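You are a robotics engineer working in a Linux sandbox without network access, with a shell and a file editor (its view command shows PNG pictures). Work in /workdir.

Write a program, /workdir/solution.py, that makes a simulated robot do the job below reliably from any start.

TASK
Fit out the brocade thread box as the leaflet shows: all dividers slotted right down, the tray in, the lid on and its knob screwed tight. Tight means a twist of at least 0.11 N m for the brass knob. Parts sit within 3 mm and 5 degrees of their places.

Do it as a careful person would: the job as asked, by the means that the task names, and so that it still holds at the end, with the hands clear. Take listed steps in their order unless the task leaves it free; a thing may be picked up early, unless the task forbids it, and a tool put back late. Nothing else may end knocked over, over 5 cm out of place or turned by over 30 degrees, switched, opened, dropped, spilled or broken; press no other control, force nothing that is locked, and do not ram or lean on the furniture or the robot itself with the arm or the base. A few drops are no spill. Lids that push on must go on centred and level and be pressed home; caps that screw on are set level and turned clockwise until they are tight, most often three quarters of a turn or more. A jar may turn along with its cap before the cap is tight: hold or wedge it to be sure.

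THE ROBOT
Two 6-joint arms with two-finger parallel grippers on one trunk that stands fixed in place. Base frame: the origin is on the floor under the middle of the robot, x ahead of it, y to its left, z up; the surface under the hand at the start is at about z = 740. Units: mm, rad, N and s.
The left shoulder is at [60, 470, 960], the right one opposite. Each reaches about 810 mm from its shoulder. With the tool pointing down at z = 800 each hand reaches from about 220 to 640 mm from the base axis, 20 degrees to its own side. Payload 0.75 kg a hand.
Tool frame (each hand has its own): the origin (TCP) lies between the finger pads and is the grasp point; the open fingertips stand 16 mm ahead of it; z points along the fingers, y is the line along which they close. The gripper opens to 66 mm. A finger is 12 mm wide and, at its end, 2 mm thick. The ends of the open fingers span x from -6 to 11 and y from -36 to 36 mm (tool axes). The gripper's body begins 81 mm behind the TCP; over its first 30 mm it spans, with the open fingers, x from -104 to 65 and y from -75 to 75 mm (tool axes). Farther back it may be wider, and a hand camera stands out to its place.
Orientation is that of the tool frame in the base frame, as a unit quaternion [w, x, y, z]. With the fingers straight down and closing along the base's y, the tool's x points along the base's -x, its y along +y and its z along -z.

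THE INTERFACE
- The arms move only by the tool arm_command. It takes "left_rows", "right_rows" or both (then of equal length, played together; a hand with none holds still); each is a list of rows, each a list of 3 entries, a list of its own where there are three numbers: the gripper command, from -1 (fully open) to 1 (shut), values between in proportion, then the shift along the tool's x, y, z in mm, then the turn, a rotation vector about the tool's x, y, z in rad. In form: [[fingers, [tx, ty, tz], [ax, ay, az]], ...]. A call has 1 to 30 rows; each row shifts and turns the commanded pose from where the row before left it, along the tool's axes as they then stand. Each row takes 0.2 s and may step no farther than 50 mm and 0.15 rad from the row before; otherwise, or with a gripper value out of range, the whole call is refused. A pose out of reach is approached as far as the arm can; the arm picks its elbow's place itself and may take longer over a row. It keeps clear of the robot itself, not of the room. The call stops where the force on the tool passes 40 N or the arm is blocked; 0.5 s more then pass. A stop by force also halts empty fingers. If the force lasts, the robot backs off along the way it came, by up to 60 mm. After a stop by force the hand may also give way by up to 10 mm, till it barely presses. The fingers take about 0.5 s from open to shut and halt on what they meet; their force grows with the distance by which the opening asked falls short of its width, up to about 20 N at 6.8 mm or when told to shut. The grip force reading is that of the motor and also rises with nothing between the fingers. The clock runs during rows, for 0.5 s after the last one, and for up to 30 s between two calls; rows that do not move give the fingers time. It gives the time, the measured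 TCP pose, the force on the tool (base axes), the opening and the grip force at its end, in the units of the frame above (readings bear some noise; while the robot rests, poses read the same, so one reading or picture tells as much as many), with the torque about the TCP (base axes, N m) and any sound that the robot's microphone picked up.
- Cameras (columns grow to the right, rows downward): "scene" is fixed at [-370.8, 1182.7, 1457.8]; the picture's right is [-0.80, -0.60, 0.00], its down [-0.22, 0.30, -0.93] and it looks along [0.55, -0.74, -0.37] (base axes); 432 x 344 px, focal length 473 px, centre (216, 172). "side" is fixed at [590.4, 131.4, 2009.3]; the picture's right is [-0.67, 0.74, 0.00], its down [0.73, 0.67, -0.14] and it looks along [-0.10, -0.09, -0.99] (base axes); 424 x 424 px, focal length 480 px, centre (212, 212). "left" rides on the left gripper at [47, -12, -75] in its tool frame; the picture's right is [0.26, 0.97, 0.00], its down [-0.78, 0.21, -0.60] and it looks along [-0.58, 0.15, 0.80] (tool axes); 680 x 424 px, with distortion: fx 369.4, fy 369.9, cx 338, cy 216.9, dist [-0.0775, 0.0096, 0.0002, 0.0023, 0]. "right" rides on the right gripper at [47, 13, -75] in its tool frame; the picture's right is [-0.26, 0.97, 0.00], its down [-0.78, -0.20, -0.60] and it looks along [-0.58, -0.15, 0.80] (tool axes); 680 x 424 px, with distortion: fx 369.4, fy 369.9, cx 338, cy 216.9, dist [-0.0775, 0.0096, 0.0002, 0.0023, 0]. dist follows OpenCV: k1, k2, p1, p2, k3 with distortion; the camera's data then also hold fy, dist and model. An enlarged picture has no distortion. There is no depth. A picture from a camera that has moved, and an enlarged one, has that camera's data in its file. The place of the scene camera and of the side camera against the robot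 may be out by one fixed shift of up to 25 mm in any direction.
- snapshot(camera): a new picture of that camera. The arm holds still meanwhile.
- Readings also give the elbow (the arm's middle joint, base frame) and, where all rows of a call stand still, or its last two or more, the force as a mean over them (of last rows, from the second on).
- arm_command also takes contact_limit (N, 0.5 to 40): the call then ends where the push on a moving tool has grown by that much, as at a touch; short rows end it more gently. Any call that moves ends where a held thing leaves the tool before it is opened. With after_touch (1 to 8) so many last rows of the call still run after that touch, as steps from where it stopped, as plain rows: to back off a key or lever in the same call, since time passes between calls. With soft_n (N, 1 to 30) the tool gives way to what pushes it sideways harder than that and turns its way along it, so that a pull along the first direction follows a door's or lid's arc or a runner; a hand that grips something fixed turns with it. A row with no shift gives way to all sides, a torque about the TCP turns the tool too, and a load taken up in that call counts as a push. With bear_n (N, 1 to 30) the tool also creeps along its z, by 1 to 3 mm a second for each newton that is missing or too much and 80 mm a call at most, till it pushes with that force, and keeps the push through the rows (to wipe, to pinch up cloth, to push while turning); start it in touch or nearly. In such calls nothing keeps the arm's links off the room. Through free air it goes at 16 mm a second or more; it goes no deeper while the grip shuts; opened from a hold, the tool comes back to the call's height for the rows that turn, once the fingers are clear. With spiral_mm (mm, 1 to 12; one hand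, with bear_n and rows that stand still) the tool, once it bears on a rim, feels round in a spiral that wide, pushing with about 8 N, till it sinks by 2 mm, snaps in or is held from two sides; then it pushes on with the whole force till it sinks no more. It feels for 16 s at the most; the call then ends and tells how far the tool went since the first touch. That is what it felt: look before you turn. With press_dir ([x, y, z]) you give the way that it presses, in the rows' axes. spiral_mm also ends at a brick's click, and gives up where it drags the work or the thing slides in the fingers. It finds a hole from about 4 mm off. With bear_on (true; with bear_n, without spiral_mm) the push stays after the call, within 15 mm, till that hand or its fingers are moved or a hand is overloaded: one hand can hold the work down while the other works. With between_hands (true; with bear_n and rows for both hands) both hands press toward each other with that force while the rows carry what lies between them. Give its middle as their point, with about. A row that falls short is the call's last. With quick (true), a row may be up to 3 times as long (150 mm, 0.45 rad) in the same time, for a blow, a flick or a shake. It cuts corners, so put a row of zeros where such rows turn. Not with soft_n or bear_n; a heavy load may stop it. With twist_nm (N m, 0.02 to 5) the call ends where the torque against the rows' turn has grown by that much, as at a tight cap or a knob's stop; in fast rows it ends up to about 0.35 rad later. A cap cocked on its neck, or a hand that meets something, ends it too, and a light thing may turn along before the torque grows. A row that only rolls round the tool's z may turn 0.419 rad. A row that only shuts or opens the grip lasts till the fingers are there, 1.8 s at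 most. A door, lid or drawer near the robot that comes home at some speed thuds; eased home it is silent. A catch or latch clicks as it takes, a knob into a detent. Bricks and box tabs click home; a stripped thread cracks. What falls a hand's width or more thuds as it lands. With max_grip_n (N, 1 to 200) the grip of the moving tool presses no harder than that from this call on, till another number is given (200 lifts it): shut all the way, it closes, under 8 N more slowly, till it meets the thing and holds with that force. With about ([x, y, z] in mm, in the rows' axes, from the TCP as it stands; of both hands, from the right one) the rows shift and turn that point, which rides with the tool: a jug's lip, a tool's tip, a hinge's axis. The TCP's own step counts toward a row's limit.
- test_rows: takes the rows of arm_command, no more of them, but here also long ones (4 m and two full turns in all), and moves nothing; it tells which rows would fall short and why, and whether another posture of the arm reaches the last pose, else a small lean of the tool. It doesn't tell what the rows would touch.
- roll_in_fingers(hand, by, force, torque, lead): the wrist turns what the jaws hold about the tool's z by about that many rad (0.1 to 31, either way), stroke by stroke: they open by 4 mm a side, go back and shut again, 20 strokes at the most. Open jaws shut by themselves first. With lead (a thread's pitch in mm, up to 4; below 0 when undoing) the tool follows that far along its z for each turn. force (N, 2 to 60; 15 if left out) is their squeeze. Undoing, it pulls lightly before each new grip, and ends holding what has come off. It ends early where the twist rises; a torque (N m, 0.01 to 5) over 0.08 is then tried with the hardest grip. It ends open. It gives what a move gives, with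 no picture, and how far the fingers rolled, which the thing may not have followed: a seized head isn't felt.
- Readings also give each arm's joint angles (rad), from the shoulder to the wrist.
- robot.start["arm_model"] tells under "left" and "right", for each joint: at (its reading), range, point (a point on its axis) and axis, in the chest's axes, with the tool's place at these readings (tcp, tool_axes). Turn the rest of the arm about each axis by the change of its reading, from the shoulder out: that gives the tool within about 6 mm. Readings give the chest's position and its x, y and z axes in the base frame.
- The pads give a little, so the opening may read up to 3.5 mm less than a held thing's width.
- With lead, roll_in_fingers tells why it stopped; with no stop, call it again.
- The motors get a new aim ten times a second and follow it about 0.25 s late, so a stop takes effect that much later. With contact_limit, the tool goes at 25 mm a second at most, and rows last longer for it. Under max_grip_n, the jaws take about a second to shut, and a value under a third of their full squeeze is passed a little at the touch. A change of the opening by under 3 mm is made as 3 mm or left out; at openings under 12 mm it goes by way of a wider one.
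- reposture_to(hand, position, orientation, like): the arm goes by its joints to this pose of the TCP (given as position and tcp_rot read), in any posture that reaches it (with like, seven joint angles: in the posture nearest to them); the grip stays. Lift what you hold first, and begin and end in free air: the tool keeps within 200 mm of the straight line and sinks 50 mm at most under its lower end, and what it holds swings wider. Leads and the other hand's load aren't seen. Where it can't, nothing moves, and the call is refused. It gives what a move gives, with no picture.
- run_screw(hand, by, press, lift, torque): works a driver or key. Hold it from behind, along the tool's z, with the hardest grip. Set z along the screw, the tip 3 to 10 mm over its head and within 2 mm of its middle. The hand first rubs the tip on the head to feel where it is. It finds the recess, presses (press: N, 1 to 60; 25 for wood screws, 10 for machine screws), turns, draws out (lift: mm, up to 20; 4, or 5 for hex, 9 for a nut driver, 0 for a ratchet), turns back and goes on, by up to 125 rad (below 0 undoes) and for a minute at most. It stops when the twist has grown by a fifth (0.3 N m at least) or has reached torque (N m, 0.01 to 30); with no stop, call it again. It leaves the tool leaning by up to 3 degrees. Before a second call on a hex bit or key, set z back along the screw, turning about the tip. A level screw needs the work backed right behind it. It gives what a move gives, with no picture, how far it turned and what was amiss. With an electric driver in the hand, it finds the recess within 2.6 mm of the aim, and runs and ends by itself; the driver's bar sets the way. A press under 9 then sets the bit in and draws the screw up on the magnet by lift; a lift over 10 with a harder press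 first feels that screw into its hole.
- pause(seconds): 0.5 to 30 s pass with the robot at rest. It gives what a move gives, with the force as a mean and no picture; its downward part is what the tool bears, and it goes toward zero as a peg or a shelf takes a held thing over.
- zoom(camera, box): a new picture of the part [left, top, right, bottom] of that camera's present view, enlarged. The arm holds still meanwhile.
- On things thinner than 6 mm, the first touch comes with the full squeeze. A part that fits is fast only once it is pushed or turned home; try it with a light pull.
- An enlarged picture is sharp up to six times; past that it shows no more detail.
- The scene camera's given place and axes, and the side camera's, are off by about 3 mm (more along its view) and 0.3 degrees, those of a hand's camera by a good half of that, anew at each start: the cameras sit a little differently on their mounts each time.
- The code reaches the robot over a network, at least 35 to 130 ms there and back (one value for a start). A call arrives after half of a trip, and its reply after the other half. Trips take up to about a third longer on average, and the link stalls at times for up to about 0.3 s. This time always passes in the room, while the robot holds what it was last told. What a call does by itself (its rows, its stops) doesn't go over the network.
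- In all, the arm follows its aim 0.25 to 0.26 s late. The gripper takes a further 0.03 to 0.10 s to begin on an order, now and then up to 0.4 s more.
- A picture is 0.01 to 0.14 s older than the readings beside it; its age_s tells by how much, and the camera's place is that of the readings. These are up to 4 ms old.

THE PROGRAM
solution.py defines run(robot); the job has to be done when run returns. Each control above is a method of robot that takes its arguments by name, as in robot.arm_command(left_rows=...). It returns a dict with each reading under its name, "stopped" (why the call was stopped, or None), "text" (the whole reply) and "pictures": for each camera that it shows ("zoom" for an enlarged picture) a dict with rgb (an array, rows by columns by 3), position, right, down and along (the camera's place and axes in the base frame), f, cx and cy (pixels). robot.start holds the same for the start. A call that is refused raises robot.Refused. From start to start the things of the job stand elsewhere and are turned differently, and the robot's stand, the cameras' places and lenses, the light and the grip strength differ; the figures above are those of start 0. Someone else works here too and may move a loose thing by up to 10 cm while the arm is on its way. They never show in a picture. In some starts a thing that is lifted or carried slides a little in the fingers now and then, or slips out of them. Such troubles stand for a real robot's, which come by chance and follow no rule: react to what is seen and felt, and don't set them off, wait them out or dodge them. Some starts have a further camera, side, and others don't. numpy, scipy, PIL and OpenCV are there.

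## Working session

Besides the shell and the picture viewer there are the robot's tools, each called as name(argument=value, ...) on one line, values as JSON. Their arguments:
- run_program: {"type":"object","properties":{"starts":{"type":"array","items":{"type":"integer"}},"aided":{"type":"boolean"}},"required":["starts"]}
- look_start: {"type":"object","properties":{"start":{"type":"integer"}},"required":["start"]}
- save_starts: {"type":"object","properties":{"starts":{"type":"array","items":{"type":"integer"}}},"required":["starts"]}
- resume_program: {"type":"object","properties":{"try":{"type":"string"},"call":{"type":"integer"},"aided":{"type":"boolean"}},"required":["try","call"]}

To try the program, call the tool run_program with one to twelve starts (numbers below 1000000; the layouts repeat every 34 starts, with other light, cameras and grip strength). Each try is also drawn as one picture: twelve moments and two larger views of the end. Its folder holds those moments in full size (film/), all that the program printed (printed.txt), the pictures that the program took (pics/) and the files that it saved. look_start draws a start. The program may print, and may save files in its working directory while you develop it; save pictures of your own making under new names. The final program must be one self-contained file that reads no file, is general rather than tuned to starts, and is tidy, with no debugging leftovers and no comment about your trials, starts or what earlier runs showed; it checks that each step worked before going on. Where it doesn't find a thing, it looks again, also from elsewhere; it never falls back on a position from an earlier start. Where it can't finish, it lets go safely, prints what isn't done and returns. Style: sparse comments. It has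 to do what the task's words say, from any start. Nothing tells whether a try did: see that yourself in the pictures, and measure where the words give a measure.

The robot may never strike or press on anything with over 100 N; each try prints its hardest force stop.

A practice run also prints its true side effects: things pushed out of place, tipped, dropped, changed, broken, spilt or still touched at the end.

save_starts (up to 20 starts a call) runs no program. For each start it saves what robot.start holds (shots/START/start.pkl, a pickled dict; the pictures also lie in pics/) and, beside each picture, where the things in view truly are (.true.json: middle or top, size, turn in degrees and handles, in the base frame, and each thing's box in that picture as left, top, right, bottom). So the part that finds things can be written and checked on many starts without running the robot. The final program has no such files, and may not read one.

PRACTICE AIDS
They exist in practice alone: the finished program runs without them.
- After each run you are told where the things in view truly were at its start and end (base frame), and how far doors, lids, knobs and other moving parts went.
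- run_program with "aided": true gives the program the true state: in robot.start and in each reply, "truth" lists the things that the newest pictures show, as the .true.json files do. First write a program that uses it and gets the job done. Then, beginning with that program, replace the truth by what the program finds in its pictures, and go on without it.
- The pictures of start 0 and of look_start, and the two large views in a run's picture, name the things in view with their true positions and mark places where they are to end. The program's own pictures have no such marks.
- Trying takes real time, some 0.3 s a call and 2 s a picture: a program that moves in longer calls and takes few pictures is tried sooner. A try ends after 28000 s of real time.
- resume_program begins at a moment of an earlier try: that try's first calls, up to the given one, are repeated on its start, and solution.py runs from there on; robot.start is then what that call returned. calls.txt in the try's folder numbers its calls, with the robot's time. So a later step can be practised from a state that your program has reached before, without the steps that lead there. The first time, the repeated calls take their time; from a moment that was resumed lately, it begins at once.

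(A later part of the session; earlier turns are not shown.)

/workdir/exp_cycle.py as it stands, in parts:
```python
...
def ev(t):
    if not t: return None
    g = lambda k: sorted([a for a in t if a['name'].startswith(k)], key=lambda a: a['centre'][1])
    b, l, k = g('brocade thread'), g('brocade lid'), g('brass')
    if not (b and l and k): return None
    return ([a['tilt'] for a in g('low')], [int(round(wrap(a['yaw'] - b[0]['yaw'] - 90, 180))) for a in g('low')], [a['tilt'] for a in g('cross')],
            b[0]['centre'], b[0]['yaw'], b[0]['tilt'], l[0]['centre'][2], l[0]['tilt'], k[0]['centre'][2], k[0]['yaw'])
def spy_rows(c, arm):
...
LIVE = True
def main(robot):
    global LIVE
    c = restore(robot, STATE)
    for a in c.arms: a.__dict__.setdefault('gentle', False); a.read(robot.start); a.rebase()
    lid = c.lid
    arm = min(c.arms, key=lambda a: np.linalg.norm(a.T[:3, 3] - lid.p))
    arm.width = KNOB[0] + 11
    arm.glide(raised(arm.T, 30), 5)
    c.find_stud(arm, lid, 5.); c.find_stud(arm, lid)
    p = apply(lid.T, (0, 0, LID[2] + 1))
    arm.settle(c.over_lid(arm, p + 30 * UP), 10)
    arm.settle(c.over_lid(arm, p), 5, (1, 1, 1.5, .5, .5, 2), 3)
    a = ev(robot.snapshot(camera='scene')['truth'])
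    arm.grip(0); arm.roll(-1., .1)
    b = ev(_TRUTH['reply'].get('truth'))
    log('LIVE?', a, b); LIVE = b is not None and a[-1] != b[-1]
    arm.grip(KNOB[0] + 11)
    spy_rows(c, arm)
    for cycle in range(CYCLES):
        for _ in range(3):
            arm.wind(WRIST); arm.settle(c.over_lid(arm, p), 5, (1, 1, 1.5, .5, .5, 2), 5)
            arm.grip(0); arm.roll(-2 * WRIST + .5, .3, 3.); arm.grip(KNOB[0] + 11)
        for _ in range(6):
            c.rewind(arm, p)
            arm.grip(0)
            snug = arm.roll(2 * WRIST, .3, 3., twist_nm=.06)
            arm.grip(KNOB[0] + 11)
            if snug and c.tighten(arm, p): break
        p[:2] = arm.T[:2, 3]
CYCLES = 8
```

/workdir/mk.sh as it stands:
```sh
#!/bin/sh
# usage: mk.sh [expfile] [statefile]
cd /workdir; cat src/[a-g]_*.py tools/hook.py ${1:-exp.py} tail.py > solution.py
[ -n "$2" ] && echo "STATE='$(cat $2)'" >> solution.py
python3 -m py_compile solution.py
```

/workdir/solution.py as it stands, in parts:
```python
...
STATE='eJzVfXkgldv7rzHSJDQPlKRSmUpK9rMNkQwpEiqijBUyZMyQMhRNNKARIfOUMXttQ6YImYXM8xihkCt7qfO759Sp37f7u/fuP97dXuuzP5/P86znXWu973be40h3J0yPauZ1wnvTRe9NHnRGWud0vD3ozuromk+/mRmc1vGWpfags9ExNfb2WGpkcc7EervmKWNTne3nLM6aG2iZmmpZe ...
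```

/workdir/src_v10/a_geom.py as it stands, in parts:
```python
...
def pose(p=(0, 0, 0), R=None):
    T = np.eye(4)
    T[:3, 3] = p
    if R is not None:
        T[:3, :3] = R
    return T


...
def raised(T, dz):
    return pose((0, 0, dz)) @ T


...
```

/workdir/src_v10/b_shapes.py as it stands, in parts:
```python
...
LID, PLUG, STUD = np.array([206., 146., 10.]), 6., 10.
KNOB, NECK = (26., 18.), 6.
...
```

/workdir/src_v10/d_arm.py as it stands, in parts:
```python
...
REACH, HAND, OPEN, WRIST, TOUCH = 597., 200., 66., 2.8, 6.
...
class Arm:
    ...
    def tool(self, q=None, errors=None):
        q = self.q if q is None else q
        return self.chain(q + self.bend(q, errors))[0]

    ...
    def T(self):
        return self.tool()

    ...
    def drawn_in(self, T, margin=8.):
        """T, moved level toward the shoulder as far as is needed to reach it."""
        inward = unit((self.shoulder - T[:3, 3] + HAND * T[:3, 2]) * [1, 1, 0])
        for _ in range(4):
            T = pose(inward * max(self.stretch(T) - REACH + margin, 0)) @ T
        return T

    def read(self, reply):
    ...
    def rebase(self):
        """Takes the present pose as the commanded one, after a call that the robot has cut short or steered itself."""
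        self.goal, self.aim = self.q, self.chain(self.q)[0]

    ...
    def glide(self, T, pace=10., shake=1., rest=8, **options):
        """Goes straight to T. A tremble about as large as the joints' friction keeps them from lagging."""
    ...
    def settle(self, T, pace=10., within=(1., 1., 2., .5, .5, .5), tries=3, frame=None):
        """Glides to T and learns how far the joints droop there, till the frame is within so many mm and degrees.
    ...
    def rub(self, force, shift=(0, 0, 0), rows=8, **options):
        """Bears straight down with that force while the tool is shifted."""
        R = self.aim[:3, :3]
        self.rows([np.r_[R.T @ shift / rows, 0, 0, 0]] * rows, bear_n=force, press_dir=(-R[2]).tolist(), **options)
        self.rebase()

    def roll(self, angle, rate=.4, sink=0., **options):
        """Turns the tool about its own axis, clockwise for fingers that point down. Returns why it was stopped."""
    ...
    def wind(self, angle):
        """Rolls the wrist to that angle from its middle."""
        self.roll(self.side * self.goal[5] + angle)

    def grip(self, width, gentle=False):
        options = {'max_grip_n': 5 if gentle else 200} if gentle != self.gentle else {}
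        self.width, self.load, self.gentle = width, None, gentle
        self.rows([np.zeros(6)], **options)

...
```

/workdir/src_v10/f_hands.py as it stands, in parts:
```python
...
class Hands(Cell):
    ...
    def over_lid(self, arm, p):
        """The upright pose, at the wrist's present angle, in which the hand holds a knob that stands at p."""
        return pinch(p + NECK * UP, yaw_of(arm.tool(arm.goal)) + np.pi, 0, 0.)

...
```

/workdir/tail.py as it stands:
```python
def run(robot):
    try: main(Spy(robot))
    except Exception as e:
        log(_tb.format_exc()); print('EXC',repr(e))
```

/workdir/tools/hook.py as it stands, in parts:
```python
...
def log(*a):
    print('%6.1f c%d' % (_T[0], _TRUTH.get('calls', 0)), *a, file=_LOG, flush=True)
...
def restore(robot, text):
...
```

```bash
cd /workdir; grep -E "LIVE|Trace" runs/067*/log.txt; grep " EV " runs/067*/log.txt | cut -c8-220 | head -70
```

```text
1407.0 c573 LIVE? ([], [], [], [376.0, 21.0, 785.0], -87.0, 0, 828.0, 0, 838.0, -143.0) ([], [], [], [376.0, 20.0, 785.0], -87.0, 0, 828.0, 0, 838.0, -113.0)
c575 EV _run_code/wind/roll 16 w37 ([], [], [], [376.0, 21.0, 785.0], -87.0, 0, 828.0, 0, 838.0, -112.0) [-1.6  1.4 34.1] [-0.8 -1.2 -0.3] 0.02
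c576 EV _run_code/settle/glide 10 w37 ([], [], [], [376.0, 21.0, 785.0], -87.0, 0, 828.0, 0, 838.0, -112.0) [-1.4  0.7 30.5] [ 3.1  5.1 -0.7] 0.0
c577 EV _run_code/settle/glide 11 w37 ([], [], [], [376.0, 21.0, 785.0], -87.0, 0, 828.0, 0, 838.0, -112.0) [-0.8 -0.3 31.6] [ 3.2  4.9 -0.2] 0.02
c578 EV _run_code/settle/glide 10 w37 ([], [], [], [376.0, 21.0, 785.0], -87.0, 0, 828.0, 0, 838.0, -112.0) [ 0.4  1.  35.6] [-0.6 -0.6 -0.2] -0.01
c579 EV _run_code/settle/glide 10 w37 ([], [], [], [376.0, 21.0, 785.0], -87.0, 0, 828.0, 0, 838.0, -112.0) [ 0.7  0.  36.8] [-2.1 -4.5 -0.3] 0.02
c580 EV _run_code/settle/glide 10 w37 ([], [], [], [376.0, 21.0, 785.0], -87.0, 0, 828.0, 0, 838.0, -112.0) [-0.1 -1.2 30.6] [ 3.9  4.7 -0.3] -0.01
c581 EV _run_module_as_main/_run_code/grip 1 w0 ([], [], [], [376.0, 20.0, 785.0], -87.0, 0, 828.0, 0, 839.0, -113.0) [-0.3 -1.4 30.5] [-2.2 -2.9  0.5] -0.03
c582 EV _run_module_as_main/_run_code/roll 18 w0 ([], [], [], [376.0, 20.0, 785.0], -87.0, 0, 829.0, 0, 840.0, 175.0) [-0.8 -0.6 31.3] [-4.  -5.5 -2.8] -0.02
c583 EV _run_module_as_main/_run_code/grip 1 w37 ([], [], [], [376.0, 20.0, 785.0], -87.0, 0, 828.0, 0, 839.0, 175.0) [-0.8 -0.7 31.8] [-2.6 -5.1 -0.2] 0.02
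c584 EV _run_code/wind/roll 13 w37 ([], [], [], [376.0, 20.0, 785.0], -87.0, 0, 828.0, 0, 839.0, 175.0) [ 0.7  0.8 34.4] [-1.9 -3.2  0.4] -0.04
c585 EV _run_code/settle/glide 10 w37 ([], [], [], [376.0, 20.0, 785.0], -87.0, 0, 828.0, 0, 839.0, 175.0) [ 0.3 -0.6 33. ] [ 2.5  4.7 -0.3] -0.05
c586 EV _run_module_as_main/_run_code/grip 1 w0 ([], [], [], [376.0, 20.0, 785.0], -87.0, 0, 828.0, 0, 839.0, 175.0) [ 0.4 -0.7 32.6] [2.2 4.4 0.3] -0.02
c587 EV _run_module_as_main/_run_code/roll 18 w0 ([], [], [], [376.0, 20.0, 785.0], -87.0, 0, 828.0, 0, 840.0, 107.0) [ 0.3  0.3 33.3] [-2.3 -4.   0.6] -0.01
c588 EV _run_module_as_main/_run_code/grip 1 w37 ([], [], [], [376.0, 20.0, 785.0], -87.0, 0, 828.0, 0, 840.0, 107.0) [ 0.2  0.5 34. ] [-3.6 -4.5 -0.2] 0.01
c589 EV _run_code/wind/roll 13 w37 ([], [], [], [376.0, 20.0, 785.0], -87.0, 0, 828.0, 0, 840.0, 107.0) [ 1.1 -0.7 28.9] [2.8 3.9 0.8] 0.01
c590 EV _run_code/settle/glide 10 w37 ([], [], [], [376.0, 20.0, 785.0], -87.0, 0, 828.0, 0, 840.0, 107.0) [-0.1 -1.2 32.1] [ 1.6  1.2 -0.1] 0.01
c591 EV _run_code/settle/glide 10 w37 ([], [], [], [376.0, 20.0, 785.0], -87.0, 0, 828.0, 0, 840.0, 107.0) [ 0.3  2.7 36.3] [-2.3 -2.7 -0.1] -0.02
c592 EV _run_code/settle/glide 10 w37 ([], [], [], [376.0, 20.0, 785.0], -87.0, 0, 828.0, 0, 840.0, 107.0) [-1.  -0.8 32.8] [-2.8 -4.3 -1.8] 0.0
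c593 EV _run_module_as_main/_run_code/grip 1 w0 ([], [], [], [376.0, 20.0, 785.0], -87.0, 0, 829.0, 0, 840.0, 107.0) [-0.5 -0.5 34.6] [-4.2 -5.5 -0.1] -0.02
c594 EV _run_module_as_main/_run_code/roll 18 w0 ([], [], [], [376.0, 20.0, 785.0], -87.0, 0, 828.0, 0, 841.0, 39.0) [-1.  -0.6 34.6] [-3.9 -5.3  5.1] -0.06
c595 EV _run_module_as_main/_run_code/grip 1 w37 ([], [], [], [376.0, 20.0, 785.0], -87.0, 0, 828.0, 0, 841.0, 39.0) [-1.1 -0.4 35.1] [-2.6 -5.  -0.5] -0.01
c596 EV rewind/wind/roll 2 w37 ([], [], [], [376.0, 20.0, 785.0], -87.0, 0, 828.0, 0, 841.0, 39.0) [-0.3 -0.  30.9] [-0.1  0.7  0.1] 0.01
c597 EV rewind/settle/glide 10 w37 ([], [], [], [376.0, 20.0, 785.0], -87.0, 0, 828.0, 0, 841.0, 39.0) [ 0.  -0.5 29.4] [-0.7 -2.1 -1.4] 0.04
c598 EV rewind/settle/glide 10 w37 ([], [], [], [376.0, 20.0, 785.0], -87.0, 0, 828.0, 0, 841.0, 39.0) [ 1.1  0.  35. ] [-1.2 -1.1 -0.6] 0.02
c599 EV rewind/settle/glide 10 w37 ([], [], [], [376.0, 20.0, 785.0], -87.0, 0, 828.0, 0, 841.0, 39.0) [-0.4 -0.1 32.8] [ 2.3  3.3 -0.4] 0.05
c600 EV _run_module_as_main/_run_code/grip 1 w0 ([], [], [], [376.0, 20.0, 785.0], -87.0, 0, 829.0, 0, 841.0, 39.0) [-0.7 -0.7 32.7] [-3.7 -4.7  0.1] -0.01
c601 EV _run_module_as_main/_run_code/roll 19 w0 ([], [], [], [376.0, 20.0, 785.0], -87.0, 0, 828.0, 0, 840.0, 79.0) [-0.2 -0.1 30.8] [-0.5 -0.7  0.4] 0.02
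c602 EV _run_module_as_main/_run_code/grip 1 w37 ([], [], [], [376.0, 20.0, 785.0], -87.0, 0, 828.0, 0, 840.0, 79.0) [-0.2  0.  30.9] [-3.7 -5.  -1.6] 0.0
c603 EV rewind/wind/roll 15 w37 ([], [], [], [376.0, 20.0, 785.0], -87.0, 0, 828.0, 0, 840.0, 79.0) [ 0.8  0.7 32.9] [2.  1.7 1.1] -0.03
c604 EV rewind/settle/glide 10 w37 ([], [], [], [376.0, 20.0, 785.0], -87.0, 0, 828.0, 0, 840.0, 79.0) [ 0.4 -0.3 33.3] [1.2 4.2 0.4] 0.01
c605 EV _run_module_as_main/_run_code/grip 1 w0 ([], [], [], [376.0, 20.0, 785.0], -87.0, 0, 828.0, 0, 840.0, 79.0) [-0.2 -0.6 32.3] [-3.5 -4.1 -0.5] 0.01
c606 EV _run_module_as_main/_run_code/roll 19 w0 ([], [], [], [376.0, 20.0, 785.0], -87.0, 0, 828.0, 0, 839.0, 120.0) [-0.2 -0.2 31.1] [-0.7 -0.1  4.4] 0.02
c607 EV _run_module_as_main/_run_code/grip 1 w37 ([], [], [], [376.0, 20.0, 785.0], -87.0, 0, 828.0, 0, 839.0, 120.0) [-0.1 -0.1 31.1] [-2.4 -3.6 -0.5] -0.03
c608 EV rewind/wind/roll 14 w37 ([], [], [], [376.0, 20.0, 785.0], -87.0, 0, 828.0, 0, 839.0, 120.0) [ 0.5  1.4 33.6] [-1.9 -1.1  0.4] -0.05
c609 EV rewind/settle/glide 10 w37 ([], [], [], [376.0, 20.0, 785.0], -87.0, 0, 828.0, 0, 839.0, 120.0) [-0.4 -0.8 29.5] [-2.2 -3.7 -0.7] -0.03
c610 EV rewind/settle/glide 10 w37 ([], [], [], [376.0, 20.0, 785.0], -87.0, 0, 828.0, 0, 839.0, 120.0) [-0.3  1.4 35.8] [-2.8 -4.6 -0.7] -0.01
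c611 EV rewind/settle/glide 10 w37 ([], [], [], [376.0, 20.0, 785.0], -87.0, 0, 828.0, 0, 839.0, 120.0) [-0.6 -0.8 28.4] [4.  5.6 0.9] -0.01
c612 EV rewind/settle/glide 10 w37 ([], [], [], [376.0, 20.0, 785.0], -87.0, 0, 828.0, 0, 839.0, 120.0) [ 0.5  0.  34. ] [2.4 5.1 0.5] -0.03
c613 EV _run_module_as_main/_run_code/grip 1 w0 ([], [], [], [376.0, 20.0, 785.0], -87.0, 0, 828.0, 0, 839.0, 120.0) [ 0.2  0.  34. ] [ 0.5 -1.2  0.2] 0.0
c614 EV _run_module_as_main/_run_code/roll 19 w0 ([], [], [], [376.0, 21.0, 785.0], -81.0, 0, 828.0, 0, 838.0, -136.0) [-2.   0.9 29.6] [-3.3 -5.8  0.4] -0.2
c615 EV _run_module_as_main/_run_code/grip 1 w37 ([], [], [], [376.0, 21.0, 785.0], -81.0, 0, 828.0, 0, 838.0, -136.0) [-2.   0.9 30. ] [-2.7 -4.4 -1.6] -0.05
c616 EV rewind/wind/roll 11 w37 ([], [], [], [377.0, 21.0, 785.0], -81.0, 0, 828.0, 0, 838.0, -136.0) [-3.5  1.3 27.7] [-1.6 -4.   0.5] 0.04
c617 EV rewind/settle/glide 11 w37 ([], [], [], [377.0, 21.0, 785.0], -81.0, 0, 828.0, 0, 838.0, -136.0) [-0.1 -0.4 35. ] [-0.4  0.  -1.6] 0.01
c618 EV rewind/settle/glide 11 w37 ([], [], [], [377.0, 21.0, 785.0], -81.0, 0, 828.0, 0, 838.0, -136.0) [ 1.7  0.8 39.2] [1.4 1.8 0.7] -0.02
c619 EV rewind/settle/glide 10 w37 ([], [], [], [377.0, 21.0, 785.0], -81.0, 0, 828.0, 0, 838.0, -136.0) [ 1.1  0.1 35.5] [-1.6 -2.4  0.3] -0.02
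c620 EV rewind/settle/glide 10 w37 ([], [], [], [377.0, 21.0, 785.0], -81.0, 0, 828.0, 0, 838.0, -136.0) [ 0.3  0.3 32.7] [-1.  -2.3 -0.6] 0.01
c621 EV _run_code/tighten/roll 1 w37 ([], [], [], [377.0, 21.0, 785.0], -81.0, 0, 828.0, 0, 838.0, -136.0) [ 0.1 -1.2 28.1] [0.2 1.5 0.2] 0.01
c622 EV _run_code/tighten/roll 1 w37 ([], [], [], [377.0, 21.0, 785.0], -81.0, 0, 828.0, 0, 838.0, -136.0) [-0.2 -1.2 27.2] [3.3 6.6 1.2] 0.02
c623 EV _run_code/tighten/roll 1 w37 ([], [], [], [377.0, 21.0, 785.0], -81.0, 0, 828.0, 0, 838.0, -136.0) [-0.6 -1.2 27.2] [5.  7.  0.1] 0.04
c624 EV _run_code/tighten/grip 1 w0 ([], [], [], [377.0, 20.0, 785.0], -81.0, 0, 828.0, 0, 838.0, -136.0) [-0.9 -1.2 27.6] [2.7 4.5 0.1] 0.01
c625 EV _run_code/tighten/roll 1 w0 ([], [], [], [377.0, 20.0, 785.0], -81.0, 0, 828.0, 0, 838.0, -138.0) [-1.2 -0.9 27.6] [2.4 4.  0.4] 0.19
c626 EV _run_code/tighten/roll 1 w0 ([], [], [], [377.0, 20.0, 785.0], -82.0, 0, 828.0, 0, 838.0, -140.0) [-1.1 -0.5 27.2] [1.2 0.7 0.1] 0.19
c627 EV _run_code/tighten/roll 1 w0 ([], [], [], [377.0, 20.0, 785.0], -82.0, 0, 828.0, 0, 838.0, -143.0) [-1.1 -0.4 27.2] [-0.9 -0.6  0.6] 0.21
c628 EV _run_code/tighten/roll 1 w0 ([], [], [], [377.0, 21.0, 785.0], -83.0, 0, 831.0, 0, 842.0, -146.0) [-0.9  0.6 30.8] [-5.3 -7.  -2.7] 0.14
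c629 EV _run_code/tighten/roll 1 w0 ([], [], [], [377.0, 21.0, 785.0], -83.0, 0, 828.0, 0, 838.0, -148.0) [-0.7  0.3 27.2] [3.  4.1 4. ] 0.21
c630 EV _run_code/tighten/roll 1 w0 ([], [], [], [377.0, 21.0, 785.0], -84.0, 0, 828.0, 0, 838.0, -148.0) [-0.5  0.4 27.1] [3.9 4.7 2.5] 0.28
c631 EV _run_code/tighten/roll 1 w0 ([], [], [], [377.0, 21.0, 785.0], -85.0, 0, 828.0, 0, 838.0, -150.0) [-0.6  0.2 27.3] [-1.9 -4.2 -2.7] 0.25
c632 EV _run_code/tighten/grip 1 w37 ([], [], [], [377.0, 21.0, 785.0], -85.0, 0, 828.0, 0, 838.0, -150.0) [-0.6  0.1 27.6] [-2.6 -5.1 -0.8] -0.01
c633 EV _run_code/wind/roll 13 w37 ([], [], [], [377.0, 21.0, 785.0], -85.0, 0, 828.0, 0, 838.0, -150.0) [ 0.1  0.7 28.3] [1.9 2.8 0.5] 0.0
c634 EV _run_code/settle/glide 10 w37 ([], [], [], [377.0, 21.0, 785.0], -85.0, 0, 828.0, 0, 838.0, -150.0) [-0.2  0.1 33.2] [0.5 0.6 0. ] -0.01
c635 EV _run_module_as_main/_run_code/grip 1 w0 ([], [], [], [377.0, 21.0, 785.0], -85.0, 0, 828.0, 0, 838.0, -150.0) [ 0.1  0.  33.2] [3.  4.6 1.1] -0.03
c636 EV _run_module_as_main/_run_code/roll 18 w0 ([], [], [], [377.0, 21.0, 785.0], -85.0, 0, 828.0, 0, 839.0, 143.0) [-0.   0.1 33.7] [2.5 0.8 6.3] 0.0
c637 EV _run_module_as_main/_run_code/grip 1 w37 ([], [], [], [377.0, 21.0, 785.0], -85.0, 0, 828.0, 0, 839.0, 143.0) [-0.2  0.  34.5] [-4.  -4.4 -0.5] -0.01
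c638 EV _run_code/wind/roll 13 w37 ([], [], [], [377.0, 21.0, 785.0], -85.0, 0, 828.0, 0, 839.0, 143.0) [-0.4  0.2 30. ] [0.1 0.2 0.2] 0.02
c639 EV _run_code/settle/glide 10 w37 ([], [], [], [377.0, 21.0, 785.0], -85.0, 0, 828.0, 0, 839.0, 143.0) [ 1.5 -1.3 33. ] [1.5 2.7 0.6] 0.0
c640 EV _run_code/settle/glide 10 w37 ([], [], [], [377.0, 21.0, 785.0], -85.0, 0, 828.0, 0, 839.0, 143.0) [-2.  -0.4 27.7] [ 0.9  2.  -0.7] 0.02
c641 EV _run_code/settle/glide 10 w37 ([], [], [], [377.0, 21.0, 785.0], -85.0, 0, 828.0, 0, 839.0, 143.0) [-2.8  0.8 31.5] [ 1.   2.6 -1. ] 0.01
c642 EV _run_code/settle/glide 10 w37 ([], [], [], [377.0, 21.0, 785.0], -85.0, 0, 828.0, 0, 839.0, 143.0) [-0.4  1.1 34.9] [-3.  -3.4 -0.9] -0.01
c643 EV _run_code/settle/glide 10 w37 ([], [], [], [377.0, 21.0, 785.0], -85.0, 0, 828.0, 0, 839.0, 143.0) [ 0.1 -0.1 35.8] [3.1 4.5 0.2] -0.03
c644 EV _run_module_as_main/_run_code/grip 1 w0 ([], [], [], [377.0, 21.0, 785.0], -85.0, 0, 828.0, 0, 839.0, 143.0) [-0.1 -0.4 36.2] [-3.5 -5.2 -0.2] 0.0
```

```bash
cd /workdir; cat > tools/ev.py <<'EOF'
import sys, re, ast
last = None
for l in open(f'runs/{sys.argv[1]}/log.txt'):
    if 'STOPPED' in l or 'MODE' in l or 'tighten [' in l: print('      ', l[7:110].rstrip())
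    m = re.search(r'(c\d+) EV (\S+) (\d+) (w\d+) (\(.*\)) (.*)', l)
    if not m: continue
    e = ast.literal_eval(m.group(5))
    key = (e[0], e[2], e[4], e[5], e[7])
    if last and (key[:2] != last[0][:2] or abs(key[2] - last[0][2]) > 1 or e[5] or e[7] or e[6] > 829 or max(abs(a - b) for a, b in zip(e[3], last[1])) > 1):
        print(m.group(1), '/'.join(m.group(2).split('/')[-2:]).replace('_run_code', ''), m.group(3), m.group(4), e[0], e[1], e[2], 'dyaw', key[2] - last[0][2], 'dp', [a - b for a, b in zip(e[3], last[1])], 'lid', e[6], e[7], m.group(6).split()[-1])
    last = key, e[3]
EOF
python3 tools/ev.py 067_start174; grep -h "STOPPED.*torque" runs/0[45]*/log.txt runs/065*/log.txt | sed 's/.*row \([0-9]*\).*/\1/' | tr '\n' ' '; echo; for f in runs/049*/log.txt runs/065*/log.txt; do grep -c "stroke False" $f; done | tr '\n' ' '
```

```text
       c614 STOPPED arm_command stopped in row 17 (right hand): the torque grew by the amount asked; the comma
c614 /roll 19 w0 [] [] [] dyaw 6.0 dp [0.0, 1.0, 0.0] lid 828.0 0 -0.2
c628 tighten/roll 1 w0 [] [] [] dyaw -1.0 dp [0.0, 1.0, 0.0] lid 831.0 0 0.14
       c631 tighten [0.01, 0.02, 0.04] [0.17 0.17 0.19 0.12 0.19 0.26 0.23]
c660 /grip 1 w0 [] [] [] dyaw 0.0 dp [0.0, 0.0, 0.0] lid 830.0 0 -0.01
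       c669 STOPPED arm_command stopped in row 15 (right hand): the torque grew by the amount asked; the comma
       c685 tighten [0.01, -0.02, -0.02] [0.19 0.17 0.2  0.3  0.21]
       c724 STOPPED arm_command stopped in row 15 (right hand): the torque grew by the amount asked; the comma
c739 tighten/roll 1 w0 [] [] [] dyaw -2.0 dp [1.0, 0.0, 0.0] lid 829.0 0 0.26
c740 tighten/roll 1 w0 [] [] [] dyaw -3.0 dp [0.0, 1.0, 0.0] lid 830.0 0 0.27
       c740 tighten [0.01, -0.02, 0.01] [0.12 0.17 0.17 0.15 0.17 0.24 0.25]
c773 /grip 1 w0 [] [] [] dyaw 0.0 dp [0.0, 0.0, 0.0] lid 830.0 0 0.01
       c779 STOPPED arm_command stopped in row 14 (right hand): the torque grew by the amount asked; the comma
c779 /roll 19 w0 [] [] [] dyaw 0.0 dp [0.0, 0.0, 0.0] lid 830.0 0 -0.11
c791 tighten/roll 1 w0 [] [] [] dyaw -1.0 dp [0.0, 0.0, 0.0] lid 830.0 0 0.14
       c798 tighten [0.01, 0.0, 0.0] [0.06 0.12 0.16 0.15 0.09 0.21 0.19 0.2  0.22]
c803 /roll 18 w0 [] [] [] dyaw 2.0 dp [0.0, 0.0, 0.0] lid 828.0 0 -0.05
       c842 STOPPED arm_command stopped in row 14 (right hand): the torque grew by the amount asked; the comma
       c858 tighten [0.04, -0.02, -0.04] [0.15 0.16 0.15 0.17 0.19 0.2 ]
c867 /roll 18 w0 [] [] [] dyaw 80.0 dp [-1.0, -1.0, 0.0] lid 830.0 0 -0.03
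c876 /roll 18 w0 [] [] [] dyaw 0.0 dp [1.0, 2.0, 0.0] lid 828.0 0 -0.09
c881 /grip 1 w0 [] [] [] dyaw 0.0 dp [0.0, 0.0, 0.0] lid 832.0 0 0.02
       c902 STOPPED arm_command stopped in row 11 (right hand): the torque grew by the amount asked; the comma
c902 /roll 19 w0 [] [] [] dyaw 7.0 dp [-1.0, 0.0, 0.0] lid 829.0 0 -0.14
       c918 tighten [-0.02, 0.01, 0.03] [0.04 0.04 0.11 0.17 0.2  0.24 0.25]
c926 /roll 18 w0 [] [] [] dyaw 42.0 dp [0.0, 0.0, 0.0] lid 829.0 0 -0.03
       c962 STOPPED arm_command stopped in row 11 (right hand): the torque grew by the amount asked; the comma
c973 tighten/roll 1 w0 [] [] [] dyaw 2.0 dp [-3.0, 0.0, 0.0] lid 831.0 1 0.05
       c980 tighten [0.0, 0.03, 0.02] [0.01 0.09 0.07 0.03 0.15 0.11 0.14 0.17 0.19 0.18 0.19]
c986 /grip 1 w0 [] [] [] dyaw 0.0 dp [3.0, 0.0, 0.0] lid 828.0 0 0.0
c987 /roll 18 w0 [] [] [] dyaw 2.0 dp [1.0, 1.0, 0.0] lid 829.0 0 -0.06
c994 /grip 1 w0 [] [] [] dyaw 0.0 dp [0.0, 0.0, 0.0] lid 831.0 0 -0.01
c1010 /roll 19 w0 [] [] [] dyaw 0.0 dp [0.0, 0.0, 0.0] lid 831.0 1 0.01
c1015 /roll 19 w0 [] [] [] dyaw 3.0 dp [-1.0, 1.0, 0.0] lid 833.0 0 0.06
       c1021 STOPPED arm_command stopped in row 15 (right hand): the torque grew by the amount asked; the comm
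c1021 /roll 19 w0 [] [] [] dyaw -3.0 dp [0.0, 0.0, 0.0] lid 829.0 1 -0.12
       c1042 tighten [0.0, 0.04, 0.0] [ 0.11  0.04  0.12  0.14 -0.02  0.09  0.14  0.13  0.2   0.2   0.18  0.26
15 16 16 19 14 16 16 14 16 11 10 9 11 10 10 10 9 10 9 9 9 10 9 9 10 9 12 11 10 9 9 10 10 10 11 9 10 10 9 10 10 
6 6 6 6 6 6 0 6 6 0 6 6 6 0 6 6 6 6 6 6 
```

```bash
cd /workdir && python3 - <<'EOF'
s = open('exp_cycle.py').read()
s = s[:s.index('def main(robot):')] + '''def main(robot):
    c = restore(robot, STATE)
    for a in c.arms: a.__dict__.setdefault('gentle', False); a.read(robot.start); a.rebase()
    lid = c.lid
    arm = min(c.arms, key=lambda a: np.linalg.norm(a.T[:3, 3] - lid.p))
    arm.width = KNOB[0] + 11
    p = np.r_[arm.T[:2, 3], lid.p[2] + LID[2] + 1]
    e0 = ev(robot.snapshot(camera='scene')['truth']); log('FIRST', e0)
    if not e0[0]: return
    spy_rows(c, arm)
    rng = np.random.default_rng(0)
    def here():
        e = ev(_TRUTH['reply'].get('truth'))
        return p + np.r_[np.array(e[3][:2]) - e0[3][:2], 0]
    def at(angle, off=(0, 0, 0), tries=2):
        arm.wind(angle); arm.settle(c.over_lid(arm, here() + off), 5, (1, 1, 1.5, .5, .5, 2), tries)
    def undo():
        at(1.5); arm.grip(0); arm.roll(-.05, sink=8.); arm.roll(-.6, .03); arm.roll(-2.4, .15, -6.); arm.grip(KNOB[0] + 11)
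    log('MODE slow snug')
    for i in range(8):
        undo(); at(-WRIST); arm.grip(0)
        for k in range(7):
            if arm.roll(.85, .03, .6, twist_nm=.06): break
        arm.grip(KNOB[0] + 11)
    log('MODE lid drop')
    for i in range(8):
        at(rng.uniform(-1, 1)); arm.grip(0); arm.glide(raised(arm.T, 3.5), 1.5, 0, 3); arm.grip(KNOB[0] + 11)
    log('MODE askew grip')
    for i in range(10):
        at(i * .3 - 1.5); T = arm.tool(arm.goal); arm.settle(T @ pose((0, 3 * (-1) ** i, 0)), 3, tries=1); arm.grip(0); arm.grip(KNOB[0] + 11)
    log('MODE fast snug')
    for i in range(10):
        undo(); at(-WRIST); arm.grip(0)
        arm.roll(2 * WRIST, .3, 3., twist_nm=.06)
        arm.grip(KNOB[0] + 11)
'''
open('exp_cycle2.py', 'w').write(s)
EOF
./mk.sh exp_cycle2.py runs/065_start174/state0536.b64
```

```text
(no output)
```

resume_program(try="065_start174", call=655, aided=true)

```text
start 174: the program ran to its end; ended at 1347 s after 1 calls; force stops 0; side effects: none; picture: runs/068_start174/film.png
truly, at the start (base frame, mm): low divider middle [365.0, 250.0, 757.0], turned -90.0 degrees; cross divider middle [405.0, 250.0, 766.0], turned -90.0 degrees; low divider middle [445.0, 250.0, 757.0], turned -90.0 degrees; cross divider middle [485.0, 250.0, 766.0], turned -90.0 degrees; long divider middle [525.0, 250.0, 766.0], turned -90.0 degrees; low divider middle [565.0, 250.0, 757.0], turned -90.0 degrees; cross divider middle [605.0, 250.0, 766.0], turned -90.0 degrees; long divider middle [645.0, 250.0, 766.0], turned -90.0 degrees; lift-out tray middle [415.0, -270.0, 759.0], turned -87.0 degrees; brocade lid middle [595.0, -270.0, 768.0], turned -92.0 degrees; brass knob middle [335.0, -95.0, 755.0], turned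 -24.0 degrees; brocade thread box middle [525.0, -10.0, 785.0], turned -90.0 degrees; cartonnage board middle [505.0, -10.0, 749.0], turned -90.0 degrees
truly, at the end (base frame, mm): brocade lid middle [376.0, 20.0, 828.0], turned -86.0 degrees; brass knob middle [376.0, 20.0, 838.0], turned -143.0 degrees; brocade thread box middle [376.0, 21.0, 785.0], turned -87.0 degrees; cartonnage board middle [495.0, -35.0, 749.0], turned -87.0 degrees
```

```bash
cd /workdir; grep -E "FIRST|Trace" runs/068*/log.txt; python3 tools/ev.py 068_start174 | sed 's/arm_command stopped in//; s/the torque grew.*//'
```

```text
   0.0 c537 FIRST ([], [], [], [376.0, 21.0, 785.0], -87.0, 0, 828.0, 0, 838.0, -143.0)
```

```bash
cd /workdir && python3 - <<'EOF'
s = open('exp_cycle2.py').read()
s = s.replace("""    e0 = ev(robot.snapshot(camera='scene')['truth']); log('FIRST', e0)
    if not e0[0]: return
""", """    arm.settle(c.over_lid(arm, p), 5); arm.grip(0); T = arm.T
    arm.glide(raised(T, 15), 1.5, 0, 0); arm.glide(arm.drawn_in(raised(T, 120)), 10, 0, 0)
    e0 = ev(robot.snapshot(camera='scene')['truth']); log('FIRST', e0)
    arm.settle(raised(T, 12), 8, (.7, .7, 1.5, .5, .5, .5), 5); arm.glide(raised(T, -2), 1.5)
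    for k in range(8):
        e0 = ev(_TRUTH['reply'].get('truth')); log('FIRST', e0)
        if e0[6] < 829 and not e0[7]: break
        t = {a['name']: np.array(a['centre']) for a in _TRUTH['reply']['truth']}
        arm.rub(3., (t['brocade thread box'] - t['brocade lid']) * [2, 2, 0] + [(-1) ** k, (-1) ** (k // 2), 0], 8)
    arm.grip(KNOB[0] + 11)
    p[:2] = arm.T[:2, 3]
    if not e0[0] or e0[6] > 829: return
""")
open('exp_cycle2.py', 'w').write(s)
EOF
./mk.sh exp_cycle2.py runs/065_start174/state0536.b64
```

```text
(no output)
```

resume_program(try="065_start174", call=655, aided=true)

```text
start 174: the program ran to its end; ended at 1938 s after 254 calls; force stops 0; side effects: none; picture: runs/069_start174/film.png
truly, at the start (base frame, mm): low divider middle [365.0, 250.0, 757.0], turned -90.0 degrees; cross divider middle [405.0, 250.0, 766.0], turned -90.0 degrees; low divider middle [445.0, 250.0, 757.0], turned -90.0 degrees; cross divider middle [485.0, 250.0, 766.0], turned -90.0 degrees; long divider middle [525.0, 250.0, 766.0], turned -90.0 degrees; low divider middle [565.0, 250.0, 757.0], turned -90.0 degrees; cross divider middle [605.0, 250.0, 766.0], turned -90.0 degrees; long divider middle [645.0, 250.0, 766.0], turned -90.0 degrees; lift-out tray middle [415.0, -270.0, 759.0], turned -87.0 degrees; brocade lid middle [595.0, -270.0, 768.0], turned -92.0 degrees; brass knob middle [335.0, -95.0, 755.0], turned -24.0 degrees; brocade thread box middle [525.0, -10.0, 785.0], turned -90.0 degrees; cartonnage board middle [505.0, -10.0, 749.0], turned -90.0 degrees
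truly, at the end (base frame, mm): brocade lid middle [385.0, 28.0, 828.0], turned -86.0 degrees; brass knob middle [385.0, 28.0, 840.0], turned 58.0 degrees; brocade thread box middle [386.0, 29.0, 785.0], turned -86.0 degrees; cartonnage board middle [496.0, -34.0, 749.0], turned -87.0 degrees
EXC Trouble('a pose is beyond the reach of the right arm')
```

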